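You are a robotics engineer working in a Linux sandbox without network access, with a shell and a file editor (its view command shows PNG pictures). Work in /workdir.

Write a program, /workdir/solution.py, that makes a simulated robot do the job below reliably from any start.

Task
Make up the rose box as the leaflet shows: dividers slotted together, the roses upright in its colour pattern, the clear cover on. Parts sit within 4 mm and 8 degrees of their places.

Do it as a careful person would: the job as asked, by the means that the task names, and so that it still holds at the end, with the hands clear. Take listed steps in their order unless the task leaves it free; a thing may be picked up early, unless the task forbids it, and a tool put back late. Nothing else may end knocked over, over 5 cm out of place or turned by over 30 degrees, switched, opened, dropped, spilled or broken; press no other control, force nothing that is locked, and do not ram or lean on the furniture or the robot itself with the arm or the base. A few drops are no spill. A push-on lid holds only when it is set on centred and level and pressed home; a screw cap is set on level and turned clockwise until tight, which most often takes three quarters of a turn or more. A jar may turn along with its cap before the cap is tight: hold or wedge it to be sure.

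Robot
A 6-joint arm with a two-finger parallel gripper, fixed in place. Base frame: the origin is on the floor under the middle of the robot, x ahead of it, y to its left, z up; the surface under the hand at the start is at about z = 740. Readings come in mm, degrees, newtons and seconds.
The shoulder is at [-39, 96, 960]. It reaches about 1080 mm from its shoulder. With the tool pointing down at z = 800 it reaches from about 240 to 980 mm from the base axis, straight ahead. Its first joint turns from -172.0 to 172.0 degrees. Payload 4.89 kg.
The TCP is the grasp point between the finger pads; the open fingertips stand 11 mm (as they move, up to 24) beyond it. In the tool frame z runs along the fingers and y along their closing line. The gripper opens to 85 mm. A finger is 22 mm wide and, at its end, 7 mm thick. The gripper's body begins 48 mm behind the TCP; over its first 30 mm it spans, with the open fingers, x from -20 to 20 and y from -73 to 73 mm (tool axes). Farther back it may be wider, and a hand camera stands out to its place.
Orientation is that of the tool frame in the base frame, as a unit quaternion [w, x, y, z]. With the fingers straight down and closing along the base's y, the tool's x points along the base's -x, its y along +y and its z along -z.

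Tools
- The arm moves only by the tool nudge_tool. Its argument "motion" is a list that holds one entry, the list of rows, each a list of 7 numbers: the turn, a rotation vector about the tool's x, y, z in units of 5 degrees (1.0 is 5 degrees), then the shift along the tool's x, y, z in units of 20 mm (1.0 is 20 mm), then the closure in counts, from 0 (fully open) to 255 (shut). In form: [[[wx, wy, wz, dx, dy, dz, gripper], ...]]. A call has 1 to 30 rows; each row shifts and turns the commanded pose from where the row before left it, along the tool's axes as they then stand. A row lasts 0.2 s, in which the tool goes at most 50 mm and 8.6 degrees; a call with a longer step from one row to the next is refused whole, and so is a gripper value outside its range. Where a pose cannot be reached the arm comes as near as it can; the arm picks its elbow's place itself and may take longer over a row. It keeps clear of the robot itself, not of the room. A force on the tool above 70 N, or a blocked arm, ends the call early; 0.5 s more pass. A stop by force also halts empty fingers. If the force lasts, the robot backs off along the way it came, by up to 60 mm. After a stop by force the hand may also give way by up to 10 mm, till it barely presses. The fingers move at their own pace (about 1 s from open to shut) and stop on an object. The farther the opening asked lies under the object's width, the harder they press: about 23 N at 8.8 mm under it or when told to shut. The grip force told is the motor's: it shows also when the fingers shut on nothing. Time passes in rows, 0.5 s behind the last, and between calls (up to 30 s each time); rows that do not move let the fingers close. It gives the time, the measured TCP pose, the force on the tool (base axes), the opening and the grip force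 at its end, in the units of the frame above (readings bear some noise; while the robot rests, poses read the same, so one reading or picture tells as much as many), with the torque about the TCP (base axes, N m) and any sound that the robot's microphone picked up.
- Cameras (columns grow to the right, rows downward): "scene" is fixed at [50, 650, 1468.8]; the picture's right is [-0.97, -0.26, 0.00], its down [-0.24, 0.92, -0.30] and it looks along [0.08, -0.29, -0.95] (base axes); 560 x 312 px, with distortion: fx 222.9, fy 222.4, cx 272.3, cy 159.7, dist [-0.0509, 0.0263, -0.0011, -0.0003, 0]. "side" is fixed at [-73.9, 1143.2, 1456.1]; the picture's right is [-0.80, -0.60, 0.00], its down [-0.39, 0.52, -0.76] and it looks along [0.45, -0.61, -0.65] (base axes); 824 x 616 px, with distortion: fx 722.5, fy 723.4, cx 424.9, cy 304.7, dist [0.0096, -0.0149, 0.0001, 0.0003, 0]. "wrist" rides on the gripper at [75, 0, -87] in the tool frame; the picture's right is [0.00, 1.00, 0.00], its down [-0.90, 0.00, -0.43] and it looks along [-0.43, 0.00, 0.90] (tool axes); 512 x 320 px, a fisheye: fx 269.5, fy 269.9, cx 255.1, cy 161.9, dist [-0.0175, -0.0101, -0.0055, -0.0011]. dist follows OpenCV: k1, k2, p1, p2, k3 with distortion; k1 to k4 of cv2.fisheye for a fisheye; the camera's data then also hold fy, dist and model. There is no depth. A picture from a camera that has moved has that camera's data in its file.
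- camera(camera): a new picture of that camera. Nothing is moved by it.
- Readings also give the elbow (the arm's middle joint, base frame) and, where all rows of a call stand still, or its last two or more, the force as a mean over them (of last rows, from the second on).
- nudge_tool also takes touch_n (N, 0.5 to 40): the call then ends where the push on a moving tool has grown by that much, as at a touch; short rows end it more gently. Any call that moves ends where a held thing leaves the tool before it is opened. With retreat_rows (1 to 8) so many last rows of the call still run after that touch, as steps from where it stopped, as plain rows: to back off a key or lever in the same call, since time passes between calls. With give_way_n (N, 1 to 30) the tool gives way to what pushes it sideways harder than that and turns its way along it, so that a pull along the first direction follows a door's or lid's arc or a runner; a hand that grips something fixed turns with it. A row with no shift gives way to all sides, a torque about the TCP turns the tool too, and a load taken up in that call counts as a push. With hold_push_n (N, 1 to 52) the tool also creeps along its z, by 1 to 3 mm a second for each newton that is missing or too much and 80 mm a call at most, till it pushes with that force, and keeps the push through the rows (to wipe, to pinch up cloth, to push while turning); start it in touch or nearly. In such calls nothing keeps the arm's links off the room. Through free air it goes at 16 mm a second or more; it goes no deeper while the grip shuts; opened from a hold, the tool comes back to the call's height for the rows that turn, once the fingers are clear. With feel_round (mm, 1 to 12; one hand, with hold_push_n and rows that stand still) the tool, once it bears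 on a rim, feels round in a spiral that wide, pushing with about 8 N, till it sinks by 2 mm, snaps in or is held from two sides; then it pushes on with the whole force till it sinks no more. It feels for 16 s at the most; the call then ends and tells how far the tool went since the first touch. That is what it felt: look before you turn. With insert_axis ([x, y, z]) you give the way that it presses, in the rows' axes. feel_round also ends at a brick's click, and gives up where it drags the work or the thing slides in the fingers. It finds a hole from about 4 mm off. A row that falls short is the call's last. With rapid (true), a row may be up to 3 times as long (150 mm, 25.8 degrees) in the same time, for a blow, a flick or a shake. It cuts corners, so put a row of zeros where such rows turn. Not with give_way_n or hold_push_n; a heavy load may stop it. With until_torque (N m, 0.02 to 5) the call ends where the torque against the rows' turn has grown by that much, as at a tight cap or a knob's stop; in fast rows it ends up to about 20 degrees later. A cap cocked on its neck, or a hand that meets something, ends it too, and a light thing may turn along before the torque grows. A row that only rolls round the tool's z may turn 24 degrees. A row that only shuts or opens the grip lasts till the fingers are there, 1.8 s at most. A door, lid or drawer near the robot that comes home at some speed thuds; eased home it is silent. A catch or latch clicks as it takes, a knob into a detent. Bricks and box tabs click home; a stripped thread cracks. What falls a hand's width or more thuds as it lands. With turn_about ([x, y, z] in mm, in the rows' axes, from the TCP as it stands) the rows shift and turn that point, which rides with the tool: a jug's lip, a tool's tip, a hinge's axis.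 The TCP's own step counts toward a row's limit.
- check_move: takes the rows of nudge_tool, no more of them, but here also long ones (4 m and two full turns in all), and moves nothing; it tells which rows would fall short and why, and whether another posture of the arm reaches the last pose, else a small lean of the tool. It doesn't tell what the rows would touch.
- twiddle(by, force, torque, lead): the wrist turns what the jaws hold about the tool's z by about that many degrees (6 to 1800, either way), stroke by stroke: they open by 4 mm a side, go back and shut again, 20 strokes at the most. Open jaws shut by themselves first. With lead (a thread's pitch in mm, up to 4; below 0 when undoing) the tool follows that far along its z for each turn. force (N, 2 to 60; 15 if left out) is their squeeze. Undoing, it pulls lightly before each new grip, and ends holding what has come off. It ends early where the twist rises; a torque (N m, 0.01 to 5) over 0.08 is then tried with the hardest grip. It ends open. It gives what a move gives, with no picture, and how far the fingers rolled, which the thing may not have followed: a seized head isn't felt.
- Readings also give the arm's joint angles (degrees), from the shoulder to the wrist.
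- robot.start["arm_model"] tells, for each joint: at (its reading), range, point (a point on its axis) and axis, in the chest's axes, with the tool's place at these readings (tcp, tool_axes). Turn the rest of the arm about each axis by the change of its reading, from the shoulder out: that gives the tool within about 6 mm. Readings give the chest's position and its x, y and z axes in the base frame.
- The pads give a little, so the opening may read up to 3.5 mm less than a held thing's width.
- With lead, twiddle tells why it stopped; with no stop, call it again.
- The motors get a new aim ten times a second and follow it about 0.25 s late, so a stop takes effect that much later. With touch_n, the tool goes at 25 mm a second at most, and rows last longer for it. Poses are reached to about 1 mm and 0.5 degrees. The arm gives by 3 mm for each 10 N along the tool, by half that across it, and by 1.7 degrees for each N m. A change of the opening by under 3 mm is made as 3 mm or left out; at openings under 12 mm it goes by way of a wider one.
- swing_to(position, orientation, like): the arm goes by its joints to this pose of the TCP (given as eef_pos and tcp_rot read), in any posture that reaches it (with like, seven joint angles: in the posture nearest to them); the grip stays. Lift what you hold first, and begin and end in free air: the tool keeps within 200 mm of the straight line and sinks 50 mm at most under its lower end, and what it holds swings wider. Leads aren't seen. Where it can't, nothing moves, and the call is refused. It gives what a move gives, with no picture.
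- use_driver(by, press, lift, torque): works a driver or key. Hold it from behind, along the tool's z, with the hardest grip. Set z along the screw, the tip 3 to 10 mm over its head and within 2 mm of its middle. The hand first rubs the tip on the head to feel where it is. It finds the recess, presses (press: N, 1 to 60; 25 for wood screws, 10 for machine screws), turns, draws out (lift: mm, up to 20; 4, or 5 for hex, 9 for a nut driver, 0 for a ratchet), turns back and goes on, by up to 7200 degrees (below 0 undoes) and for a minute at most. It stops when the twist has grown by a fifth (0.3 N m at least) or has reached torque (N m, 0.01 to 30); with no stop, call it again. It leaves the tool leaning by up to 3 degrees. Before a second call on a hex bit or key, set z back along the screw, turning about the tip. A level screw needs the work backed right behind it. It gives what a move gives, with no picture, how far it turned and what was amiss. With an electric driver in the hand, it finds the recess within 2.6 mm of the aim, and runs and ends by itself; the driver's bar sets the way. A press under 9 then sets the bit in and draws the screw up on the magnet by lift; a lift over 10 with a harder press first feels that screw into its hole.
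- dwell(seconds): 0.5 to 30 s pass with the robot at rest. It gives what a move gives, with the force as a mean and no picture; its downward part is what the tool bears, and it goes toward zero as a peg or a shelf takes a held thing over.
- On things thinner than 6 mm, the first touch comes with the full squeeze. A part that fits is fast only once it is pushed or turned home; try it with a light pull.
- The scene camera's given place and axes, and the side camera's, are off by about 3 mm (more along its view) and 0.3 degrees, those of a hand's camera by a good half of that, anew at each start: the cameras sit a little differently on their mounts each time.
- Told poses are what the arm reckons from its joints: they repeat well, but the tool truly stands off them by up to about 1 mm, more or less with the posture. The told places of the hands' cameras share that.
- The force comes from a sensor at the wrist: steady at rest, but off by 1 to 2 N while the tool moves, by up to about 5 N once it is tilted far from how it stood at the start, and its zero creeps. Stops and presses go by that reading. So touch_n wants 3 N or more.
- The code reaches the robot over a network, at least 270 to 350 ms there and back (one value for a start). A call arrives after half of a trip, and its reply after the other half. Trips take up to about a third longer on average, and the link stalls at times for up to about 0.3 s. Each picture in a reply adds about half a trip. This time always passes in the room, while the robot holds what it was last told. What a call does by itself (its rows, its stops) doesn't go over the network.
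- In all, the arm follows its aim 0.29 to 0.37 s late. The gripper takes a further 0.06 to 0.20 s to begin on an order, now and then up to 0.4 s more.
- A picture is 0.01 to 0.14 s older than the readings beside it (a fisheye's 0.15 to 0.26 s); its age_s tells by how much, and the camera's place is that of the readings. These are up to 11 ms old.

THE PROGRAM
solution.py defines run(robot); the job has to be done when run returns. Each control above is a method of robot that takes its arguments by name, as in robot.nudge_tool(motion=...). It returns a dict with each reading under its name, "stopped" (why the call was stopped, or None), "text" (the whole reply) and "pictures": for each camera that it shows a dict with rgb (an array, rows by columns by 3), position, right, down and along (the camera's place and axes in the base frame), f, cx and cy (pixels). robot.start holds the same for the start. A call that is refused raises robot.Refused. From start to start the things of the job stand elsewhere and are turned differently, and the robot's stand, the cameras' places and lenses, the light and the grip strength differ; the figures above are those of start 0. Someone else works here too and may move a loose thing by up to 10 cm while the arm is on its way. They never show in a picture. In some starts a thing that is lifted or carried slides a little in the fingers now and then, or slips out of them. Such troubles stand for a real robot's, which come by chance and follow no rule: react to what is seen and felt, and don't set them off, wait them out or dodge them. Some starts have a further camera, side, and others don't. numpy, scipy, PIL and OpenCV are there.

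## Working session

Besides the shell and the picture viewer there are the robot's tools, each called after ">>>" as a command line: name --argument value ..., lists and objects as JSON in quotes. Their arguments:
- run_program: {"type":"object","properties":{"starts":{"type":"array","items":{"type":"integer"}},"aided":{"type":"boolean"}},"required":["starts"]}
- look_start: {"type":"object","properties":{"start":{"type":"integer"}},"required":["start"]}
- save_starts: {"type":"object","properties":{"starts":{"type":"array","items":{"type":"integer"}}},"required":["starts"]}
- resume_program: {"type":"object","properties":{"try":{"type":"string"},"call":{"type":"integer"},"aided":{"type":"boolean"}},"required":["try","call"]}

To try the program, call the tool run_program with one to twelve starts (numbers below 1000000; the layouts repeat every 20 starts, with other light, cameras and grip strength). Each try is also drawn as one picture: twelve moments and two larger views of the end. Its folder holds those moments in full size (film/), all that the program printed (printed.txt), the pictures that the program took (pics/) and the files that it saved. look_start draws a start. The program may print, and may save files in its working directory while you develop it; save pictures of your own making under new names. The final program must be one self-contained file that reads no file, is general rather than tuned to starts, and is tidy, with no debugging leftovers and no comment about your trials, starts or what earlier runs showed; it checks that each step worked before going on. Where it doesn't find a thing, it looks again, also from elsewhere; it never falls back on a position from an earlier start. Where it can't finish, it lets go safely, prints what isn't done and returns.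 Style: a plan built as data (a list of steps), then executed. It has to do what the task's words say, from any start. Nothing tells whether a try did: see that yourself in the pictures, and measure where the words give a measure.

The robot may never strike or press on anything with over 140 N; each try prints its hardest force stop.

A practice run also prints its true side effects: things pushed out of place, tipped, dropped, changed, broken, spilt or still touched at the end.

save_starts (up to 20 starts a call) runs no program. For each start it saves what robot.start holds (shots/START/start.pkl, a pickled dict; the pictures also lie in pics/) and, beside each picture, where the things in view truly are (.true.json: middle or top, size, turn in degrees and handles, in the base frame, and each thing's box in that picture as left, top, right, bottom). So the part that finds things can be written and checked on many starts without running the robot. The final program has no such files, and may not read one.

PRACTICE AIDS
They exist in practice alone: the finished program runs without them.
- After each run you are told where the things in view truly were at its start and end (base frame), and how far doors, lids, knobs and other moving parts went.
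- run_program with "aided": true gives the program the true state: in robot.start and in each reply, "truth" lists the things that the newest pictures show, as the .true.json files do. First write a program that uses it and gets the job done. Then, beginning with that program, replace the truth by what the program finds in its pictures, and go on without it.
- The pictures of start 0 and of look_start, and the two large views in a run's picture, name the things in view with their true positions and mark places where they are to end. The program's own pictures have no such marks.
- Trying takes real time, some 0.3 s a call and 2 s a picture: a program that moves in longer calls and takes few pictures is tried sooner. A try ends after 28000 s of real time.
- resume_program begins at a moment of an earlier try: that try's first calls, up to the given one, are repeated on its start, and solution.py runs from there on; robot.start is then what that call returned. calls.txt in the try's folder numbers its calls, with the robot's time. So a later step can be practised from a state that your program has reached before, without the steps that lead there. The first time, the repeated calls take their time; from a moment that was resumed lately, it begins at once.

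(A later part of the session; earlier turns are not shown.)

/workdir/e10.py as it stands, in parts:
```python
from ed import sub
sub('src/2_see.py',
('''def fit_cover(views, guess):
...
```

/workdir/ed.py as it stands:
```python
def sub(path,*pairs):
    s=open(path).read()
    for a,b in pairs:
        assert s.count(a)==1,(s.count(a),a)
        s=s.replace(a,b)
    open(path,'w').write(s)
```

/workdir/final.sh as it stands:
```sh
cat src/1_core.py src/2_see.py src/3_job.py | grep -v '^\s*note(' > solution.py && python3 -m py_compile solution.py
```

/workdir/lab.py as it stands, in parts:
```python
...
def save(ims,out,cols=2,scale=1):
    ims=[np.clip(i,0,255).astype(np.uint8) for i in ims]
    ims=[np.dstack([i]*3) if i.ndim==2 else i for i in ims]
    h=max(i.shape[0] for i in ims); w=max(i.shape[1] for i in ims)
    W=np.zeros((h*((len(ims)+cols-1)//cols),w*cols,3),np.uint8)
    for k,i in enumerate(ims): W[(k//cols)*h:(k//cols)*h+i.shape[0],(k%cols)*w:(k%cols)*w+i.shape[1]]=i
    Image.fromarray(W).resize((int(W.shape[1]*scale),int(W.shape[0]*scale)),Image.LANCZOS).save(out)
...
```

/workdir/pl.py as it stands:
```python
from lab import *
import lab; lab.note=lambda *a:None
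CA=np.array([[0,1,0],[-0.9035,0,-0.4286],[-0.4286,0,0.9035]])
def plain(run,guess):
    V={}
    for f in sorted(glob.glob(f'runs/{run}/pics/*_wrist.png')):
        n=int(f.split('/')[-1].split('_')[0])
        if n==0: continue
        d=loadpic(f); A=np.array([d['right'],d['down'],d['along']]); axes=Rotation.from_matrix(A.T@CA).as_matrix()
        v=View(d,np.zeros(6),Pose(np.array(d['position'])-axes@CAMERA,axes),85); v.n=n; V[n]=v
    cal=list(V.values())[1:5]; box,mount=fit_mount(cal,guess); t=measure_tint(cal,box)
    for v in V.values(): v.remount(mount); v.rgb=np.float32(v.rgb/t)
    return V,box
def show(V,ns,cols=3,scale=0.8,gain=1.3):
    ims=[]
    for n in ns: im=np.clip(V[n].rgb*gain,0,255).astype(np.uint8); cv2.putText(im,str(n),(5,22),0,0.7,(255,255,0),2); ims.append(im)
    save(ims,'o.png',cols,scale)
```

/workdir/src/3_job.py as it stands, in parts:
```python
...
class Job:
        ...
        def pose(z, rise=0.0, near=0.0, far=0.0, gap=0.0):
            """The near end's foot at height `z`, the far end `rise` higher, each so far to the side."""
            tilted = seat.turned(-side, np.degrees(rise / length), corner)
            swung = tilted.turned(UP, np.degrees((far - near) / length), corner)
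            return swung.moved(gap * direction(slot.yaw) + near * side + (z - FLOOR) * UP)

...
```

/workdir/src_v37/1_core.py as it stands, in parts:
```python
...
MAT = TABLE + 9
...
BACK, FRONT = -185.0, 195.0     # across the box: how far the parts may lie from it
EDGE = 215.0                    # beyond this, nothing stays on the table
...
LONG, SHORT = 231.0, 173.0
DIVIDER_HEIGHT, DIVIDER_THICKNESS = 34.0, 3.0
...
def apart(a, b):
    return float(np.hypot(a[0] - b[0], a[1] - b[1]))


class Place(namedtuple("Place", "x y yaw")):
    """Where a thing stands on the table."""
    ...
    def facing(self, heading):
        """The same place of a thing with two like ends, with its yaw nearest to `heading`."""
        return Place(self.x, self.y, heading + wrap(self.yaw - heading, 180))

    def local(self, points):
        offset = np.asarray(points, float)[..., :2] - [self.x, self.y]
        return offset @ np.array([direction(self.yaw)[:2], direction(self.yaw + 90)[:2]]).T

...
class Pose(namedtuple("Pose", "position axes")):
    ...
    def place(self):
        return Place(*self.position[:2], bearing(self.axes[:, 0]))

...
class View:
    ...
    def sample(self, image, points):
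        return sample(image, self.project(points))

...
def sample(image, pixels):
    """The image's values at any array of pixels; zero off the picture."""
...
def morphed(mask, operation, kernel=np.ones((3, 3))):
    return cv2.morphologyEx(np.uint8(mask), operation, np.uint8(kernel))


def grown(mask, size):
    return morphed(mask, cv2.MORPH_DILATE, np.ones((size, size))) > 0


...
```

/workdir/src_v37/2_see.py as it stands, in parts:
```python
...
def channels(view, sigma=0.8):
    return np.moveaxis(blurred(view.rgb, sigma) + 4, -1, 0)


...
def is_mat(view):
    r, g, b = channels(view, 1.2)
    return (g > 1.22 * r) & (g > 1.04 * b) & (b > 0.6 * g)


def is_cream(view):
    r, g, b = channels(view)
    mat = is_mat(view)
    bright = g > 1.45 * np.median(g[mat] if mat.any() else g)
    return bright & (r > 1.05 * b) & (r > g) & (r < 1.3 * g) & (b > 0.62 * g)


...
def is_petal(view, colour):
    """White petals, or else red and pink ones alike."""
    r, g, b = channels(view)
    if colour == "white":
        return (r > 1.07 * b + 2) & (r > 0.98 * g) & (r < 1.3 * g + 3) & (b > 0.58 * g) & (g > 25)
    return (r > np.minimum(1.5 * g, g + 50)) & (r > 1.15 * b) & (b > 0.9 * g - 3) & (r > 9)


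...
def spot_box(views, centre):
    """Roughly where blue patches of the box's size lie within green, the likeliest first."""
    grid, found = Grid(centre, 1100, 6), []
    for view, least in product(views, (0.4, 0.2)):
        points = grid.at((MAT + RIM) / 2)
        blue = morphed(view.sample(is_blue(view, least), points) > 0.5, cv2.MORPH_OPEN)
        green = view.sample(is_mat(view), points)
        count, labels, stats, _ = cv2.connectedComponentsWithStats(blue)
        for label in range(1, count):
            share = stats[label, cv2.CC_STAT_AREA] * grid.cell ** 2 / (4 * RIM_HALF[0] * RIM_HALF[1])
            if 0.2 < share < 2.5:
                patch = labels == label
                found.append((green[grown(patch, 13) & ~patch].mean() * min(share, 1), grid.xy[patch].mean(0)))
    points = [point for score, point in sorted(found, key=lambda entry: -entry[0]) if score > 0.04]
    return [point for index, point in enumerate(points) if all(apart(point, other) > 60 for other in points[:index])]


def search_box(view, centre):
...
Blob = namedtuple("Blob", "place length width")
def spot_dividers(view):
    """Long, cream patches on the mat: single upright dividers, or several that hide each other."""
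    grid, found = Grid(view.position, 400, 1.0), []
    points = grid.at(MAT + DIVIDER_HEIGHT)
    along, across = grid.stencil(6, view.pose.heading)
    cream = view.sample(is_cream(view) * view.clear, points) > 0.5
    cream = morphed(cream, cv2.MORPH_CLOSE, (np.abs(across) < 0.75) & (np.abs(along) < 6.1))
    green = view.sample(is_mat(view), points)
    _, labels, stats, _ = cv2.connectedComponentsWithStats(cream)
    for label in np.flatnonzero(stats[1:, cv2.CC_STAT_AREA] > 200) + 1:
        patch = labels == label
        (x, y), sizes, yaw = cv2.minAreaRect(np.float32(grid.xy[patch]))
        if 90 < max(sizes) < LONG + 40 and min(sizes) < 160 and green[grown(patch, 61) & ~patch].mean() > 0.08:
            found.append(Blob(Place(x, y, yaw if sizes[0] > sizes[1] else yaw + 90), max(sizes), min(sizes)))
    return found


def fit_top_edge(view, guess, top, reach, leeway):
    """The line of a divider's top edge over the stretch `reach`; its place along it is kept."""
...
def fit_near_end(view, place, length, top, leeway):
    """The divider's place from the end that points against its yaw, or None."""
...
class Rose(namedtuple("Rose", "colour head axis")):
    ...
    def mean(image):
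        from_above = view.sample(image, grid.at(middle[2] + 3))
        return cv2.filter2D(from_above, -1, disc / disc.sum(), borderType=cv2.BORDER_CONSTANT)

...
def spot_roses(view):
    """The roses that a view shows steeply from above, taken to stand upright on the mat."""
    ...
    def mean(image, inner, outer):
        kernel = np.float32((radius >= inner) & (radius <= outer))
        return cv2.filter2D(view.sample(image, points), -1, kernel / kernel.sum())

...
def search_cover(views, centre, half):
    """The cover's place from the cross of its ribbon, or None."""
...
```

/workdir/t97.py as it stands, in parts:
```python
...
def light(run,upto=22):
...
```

```bash
cd /workdir && grep -n "loose_dividers\|self\.dividers" src/3_job.py && python3 - <<'E'
from ed import sub
sub('src/2_see.py',
('''def is_cream(view):
    r, g, b = channels(view)
    mat = is_mat(view)
    bright = g > 1.45 * np.median(g[mat] if mat.any() else g)
    return bright & (r > 1.05 * b) & (r > g) & (r < 1.3 * g) & (b > 0.62 * g)
''','''def cream_masks(view):
    """Bright board, told in two ways: by its warm colour, and as slim lines that outshine both their sides."""
    r, g, b = channels(view)
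    mat = is_mat(view)
    bright = (g > 1.45 * np.median(g[mat] if mat.any() else g)) & (r < 1.3 * g) & (b > 0.62 * g)
    slim = r > 1.3 * cv2.morphologyEx(r, cv2.MORPH_OPEN, np.ones((19, 19)))
    return bright & (r > 1.05 * b) & (r > g), bright & slim & (r > 0.97 * b) & (r > 0.95 * g)
'''),
('''    cream = view.sample(is_cream(view) * view.clear, points) > 0.5
    cream = morphed(cream, cv2.MORPH_CLOSE, (np.abs(across) < 0.75) & (np.abs(along) < 6.1))
    green = view.sample(is_mat(view), points)
    _, labels, stats, _ = cv2.connectedComponentsWithStats(cream)
    for label in np.flatnonzero(stats[1:, cv2.CC_STAT_AREA] > 200) + 1:
        patch = labels == label
        (x, y), sizes, yaw = cv2.minAreaRect(np.float32(grid.xy[patch]))
        if 90 < max(sizes) < LONG + 40 and min(sizes) < 160 and green[grown(patch, 61) & ~patch].mean() > 0.08:
            found.append(Blob(Place(x, y, yaw if sizes[0] > sizes[1] else yaw + 90), max(sizes), min(sizes)))
''','''    green = view.sample(is_mat(view), points)
    for mask in cream_masks(view):
        cream = view.sample(mask * view.clear, points) > 0.5
        cream = morphed(cream, cv2.MORPH_CLOSE, (np.abs(across) < 0.75) & (np.abs(along) < 6.1))
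        _, labels, stats, _ = cv2.connectedComponentsWithStats(cream)
        for label in np.flatnonzero(stats[1:, cv2.CC_STAT_AREA] > 200) + 1:
            patch = labels == label
            (x, y), sizes, yaw = cv2.minAreaRect(np.float32(grid.xy[patch]))
            if 90 < max(sizes) < LONG + 40 and min(sizes) < 160 and green[grown(patch, 61) & ~patch].mean() > 0.08:
                found.append(Blob(Place(x, y, yaw if sizes[0] > sizes[1] else yaw + 90), max(sizes), min(sizes)))
'''))
E
cat > t99.py <<'E'
from t97 import *
V,box,t=light('045_start309',24)
vs=list(V.values())
seen=[(apart(r.head,v.position),r) for v in vs[5:10] for r in lab.spot_roses(v) if BACK<box.local(r.head)[1]<EDGE]
R=[]
for _,r in sorted(seen,key=lambda e:e[0]):
    if all(apart(r.head,o.head)>32 for o in R): R.append(r)
print(len(R),[(r.colour,box.local(r.head).round().tolist()) for r in R])
print(lab.search_cover(vs[5:10],box,650))
for v in vs[10:16]:
    bl=[b for b in lab.spot_dividers(v) if b.width<22 and abs(b.length-LONG)<14]
    for b in bl:
        near=b.place.facing(v.pose.heading); top=MAT+DIVIDER_HEIGHT
        line=lab.fit_top_edge(v,near,top,(8-LONG/2,LONG/2-30),5); pl=line and lab.fit_near_end(v,line,LONG,top,8)
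        print(v.n,box.local(near).round(1),round(b.length),pl and box.local(pl).round(1), near.local(v.position)[1].round())
save([lab.is_petal(v,'white')*255 for v in vs[7:10]]+[v.rgb for v in vs[7:10]],'o.png',3,1)
E
python3 t99.py | grep -v "^ "; sed -n 330,560p src/3_job.py | grep -n "dividers" | head -20
```

```text
67:        self.views, self.dividers, self.roses, self.stale = [], [], [], True
163:    def loose_dividers(self, view):
175:        self.views, self.dividers, self.roses, self.stale = [], [], [], False
186:        blobs = [blob for view in self.views for blob in self.loose_dividers(view)]
188:            if all(apart(blob.place, other) > 70 for other in self.dividers):
189:                self.dividers.append(blob.place)
190:        note("survey", self.dividers, self.cover, len(self.roses), [(r.colour[0], r.head[:2].round()) for r in self.roses])
283:            blobs = self.loose_dividers(view)
296:                    self.dividers = [place] + [other for other in self.dividers if apart(other, place) > 30]
302:        return next(filter(None, (self.measure_divider(near, length) for near in self.dividers)), None)
449:        self.dividers = [place for place in lone if not self.in_box(place)] + self.dividers
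11 [('pink', [316.0, 102.0]), ('pink', [316.0, 40.0]), ('red', [192.0, 39.0]), ('white', [316.0, 164.0]), ('pink', [378.0, 101.0]), ('white', [379.0, 39.0]), ('red', [172.0, 176.0]), ('pink', [377.0, 163.0]), ('pink', [239.0, 149.0]), ('red', [255.0, 39.0]), ('red', [43.0, 168.0])]
Place(x=np.float64(477.55770678913836), y=np.float64(93.13002795418345), yaw=np.float64(6.0))
29 [ 285.4 -117.5] 233 [ 285.1 -118.9] 36.0
29 [285.9 -91.5] 232 [285.  -92.7] 10.0
32 [285.1 -88. ] 232 [285.  -92.8] 50.0
32 [ 285.1 -114.4] 232 [ 285.  -118.7] 77.0
36 [285.8 -92.5] 232 [285.5 -92.6] -75.0
36 [ 285.9 -118.5] 232 [ 285.5 -118.6] -49.0
39 [285.5 -86.7] 232 None 72.0
88:    # ---- fallen dividers
90:    def right_dividers(self):
109:        """All dividers, however they lie, from views all round."""
120:        self.dividers = [place for place in lone if not self.in_box(place)] + self.dividers
```

View /workdir/o.png

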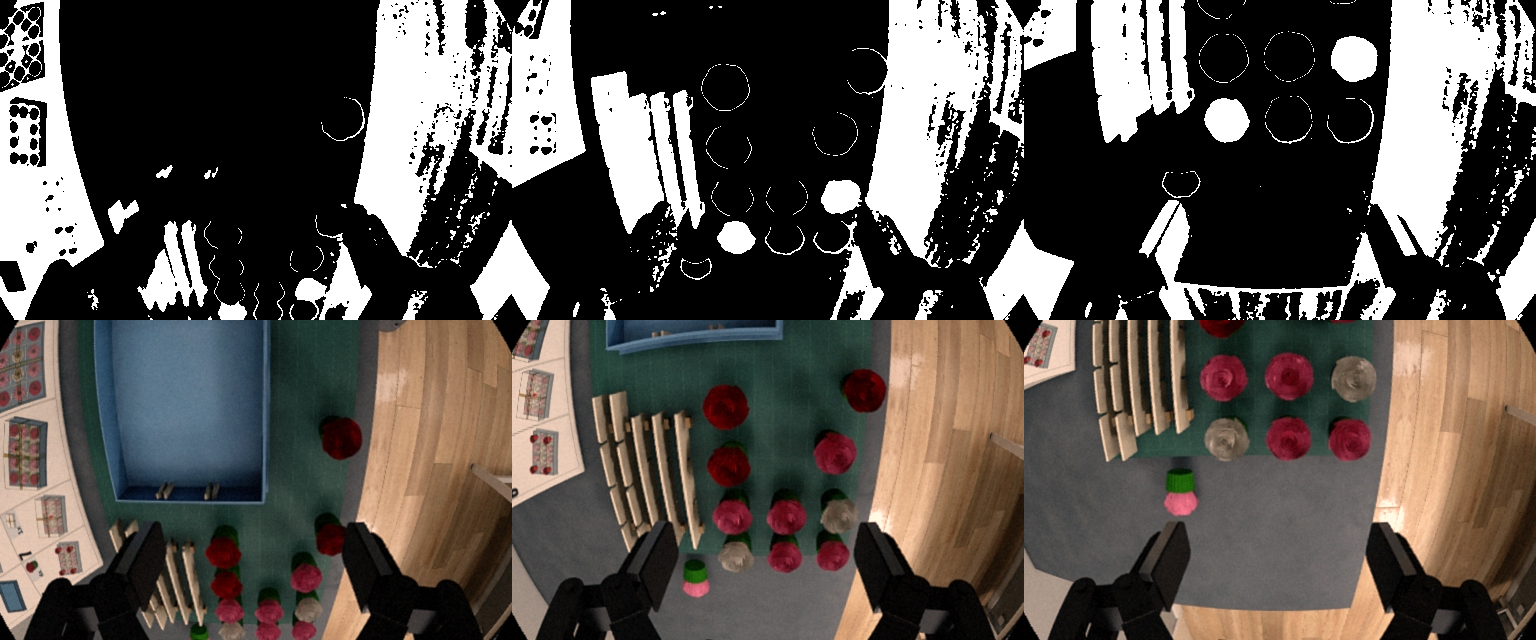

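```bash
cd /workdir && ls runs/045_start309 runs/045_start309/film | head -40; cat runs/045_start309/printed.txt | head; python3 - <<'E'
from t97 import *
V,box,t=light('045_start309',10); print(box, box.local(np.array([477.6,93.1,0])))
fs=sorted(glob.glob('runs/045_start309/pics/000_*.png')); print(fs)
ims=[np.array(Image.open(f).convert('RGB')) for f in fs if 'wrist' not in f]+[V[2].rgb]
save(ims,'o.png',3,1)
E
sh final.sh; python3 unused.py; awk 'length>120' solution.py | wc -l; diff solution.py final_v37.py | head -50
```

```text
runs/045_start309:
calls.txt
film
film.png
pics
printed.txt
solution.py

runs/045_start309/film:
00_0s.png
01_45s.png
02_99s.png
03_144s.png
04_209s.png
05_346s.png
06_489s.png
07_752s.png
08_880s.png
09_1054s.png
10_1319s.png
11_1525s.png
slot in a long divider: the part isn't to be seen
slot in a long divider: the part isn't to be seen
slot in a long divider: the part isn't to be seen
slot in a long divider: the part isn't to be seen
slot in a long divider: the part isn't to be seen
Not done: slot in a long divider; slot in a short divider; clear stray roses; set a white rose; set a pink rose; set a red rose; keep the box open; check a white rose; check a pink rose; check a red rose; put the cover on
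Place(x=np.float64(524.5577067891384), y=np.float64(425.13002795418345), yaw=np.float64(89.88668728462605)) [-332.122   46.301]
['runs/045_start309/pics/000_scene.png', 'runs/045_start309/pics/000_side.png', 'runs/045_start309/pics/000_wrist.png']
unused ['run']
[]
0
648,649c648
< def cream_masks(view):
<     """Bright board, told in two ways: by its warm colour, and as slim lines that outshine both their sides."""
---
> def is_cream(view):
652,654c651,652
<     bright = (g > 1.45 * np.median(g[mat] if mat.any() else g)) & (r < 1.3 * g) & (b > 0.62 * g)
<     slim = r > 1.3 * cv2.morphologyEx(r, cv2.MORPH_OPEN, np.ones((19, 19)))
<     return bright & (r > 1.05 * b) & (r > g), bright & slim & (r > 0.97 * b) & (r > 0.95 * g)
---
>     bright = g > 1.45 * np.median(g[mat] if mat.any() else g)
>     return bright & (r > 1.05 * b) & (r > g) & (r < 1.3 * g) & (b > 0.62 * g)
785a784,785
>     cream = view.sample(is_cream(view) * view.clear, points) > 0.5
>     cream = morphed(cream, cv2.MORPH_CLOSE, (np.abs(across) < 0.75) & (np.abs(along) < 6.1))
787,795c787,792
<     for mask in cream_masks(view):
<         cream = view.sample(mask * view.clear, points) > 0.5
<         cream = morphed(cream, cv2.MORPH_CLOSE, (np.abs(across) < 0.75) & (np.abs(along) < 6.1))
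<         _, labels, stats, _ = cv2.connectedComponentsWithStats(cream)
<         for label in np.flatnonzero(stats[1:, cv2.CC_STAT_AREA] > 200) + 1:
<             patch = labels == label
<             (x, y), sizes, yaw = cv2.minAreaRect(np.float32(grid.xy[patch]))
<             if 90 < max(sizes) < LONG + 40 and min(sizes) < 160 and green[grown(patch, 61) & ~patch].mean() > 0.08:
<                 found.append(Blob(Place(x, y, yaw if sizes[0] > sizes[1] else yaw + 90), max(sizes), min(sizes)))
---
>     _, labels, stats, _ = cv2.connectedComponentsWithStats(cream)
>     for label in np.flatnonzero(stats[1:, cv2.CC_STAT_AREA] > 200) + 1:
>         patch = labels == label
>         (x, y), sizes, yaw = cv2.minAreaRect(np.float32(grid.xy[patch]))
>         if 90 < max(sizes) < LONG + 40 and min(sizes) < 160 and green[grown(patch, 61) & ~patch].mean() > 0.08:
>             found.append(Blob(Place(x, y, yaw if sizes[0] > sizes[1] else yaw + 90), max(sizes), min(sizes)))
```

View /workdir/o.png

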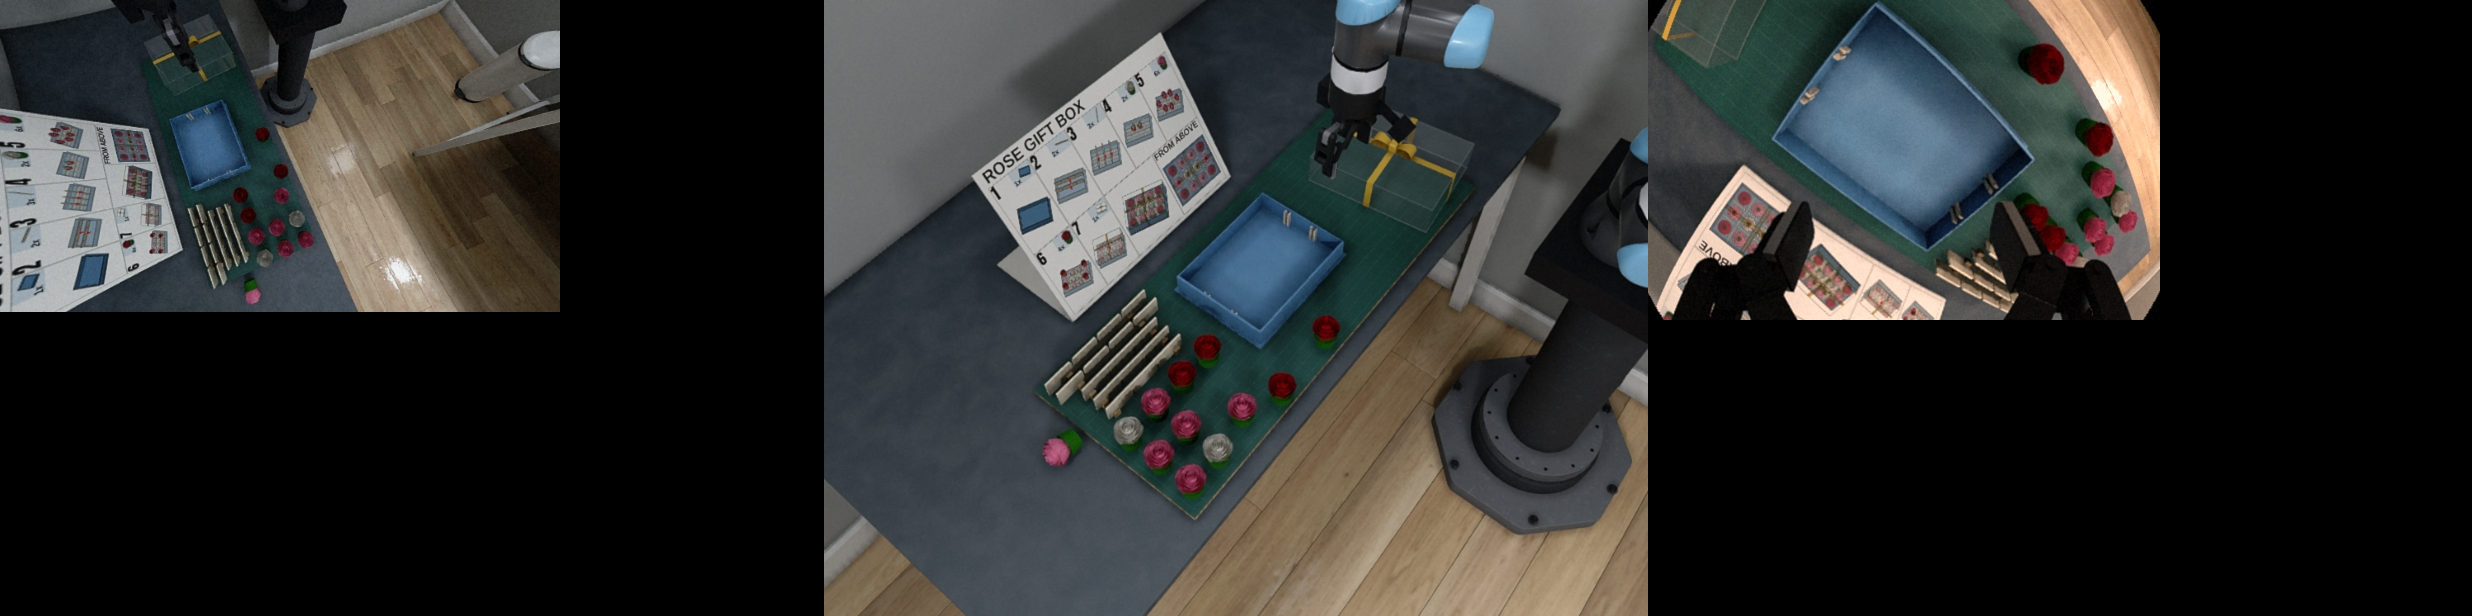

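```bash
cd /workdir && cp solution.py final_v38.py && rm -rf src_v38 && cp -r src src_v38 && python3 -c "import ast;ast.parse(open('solution.py').read())" && ls runs | sed 's/.*start//' | sort -n | uniq | tail -22 | tr '\n' ' '
```

```text
294 295 296 297 298 299 300 301 302 303 304 305 306 307 309 310 312 313 315 316 318 319 
```

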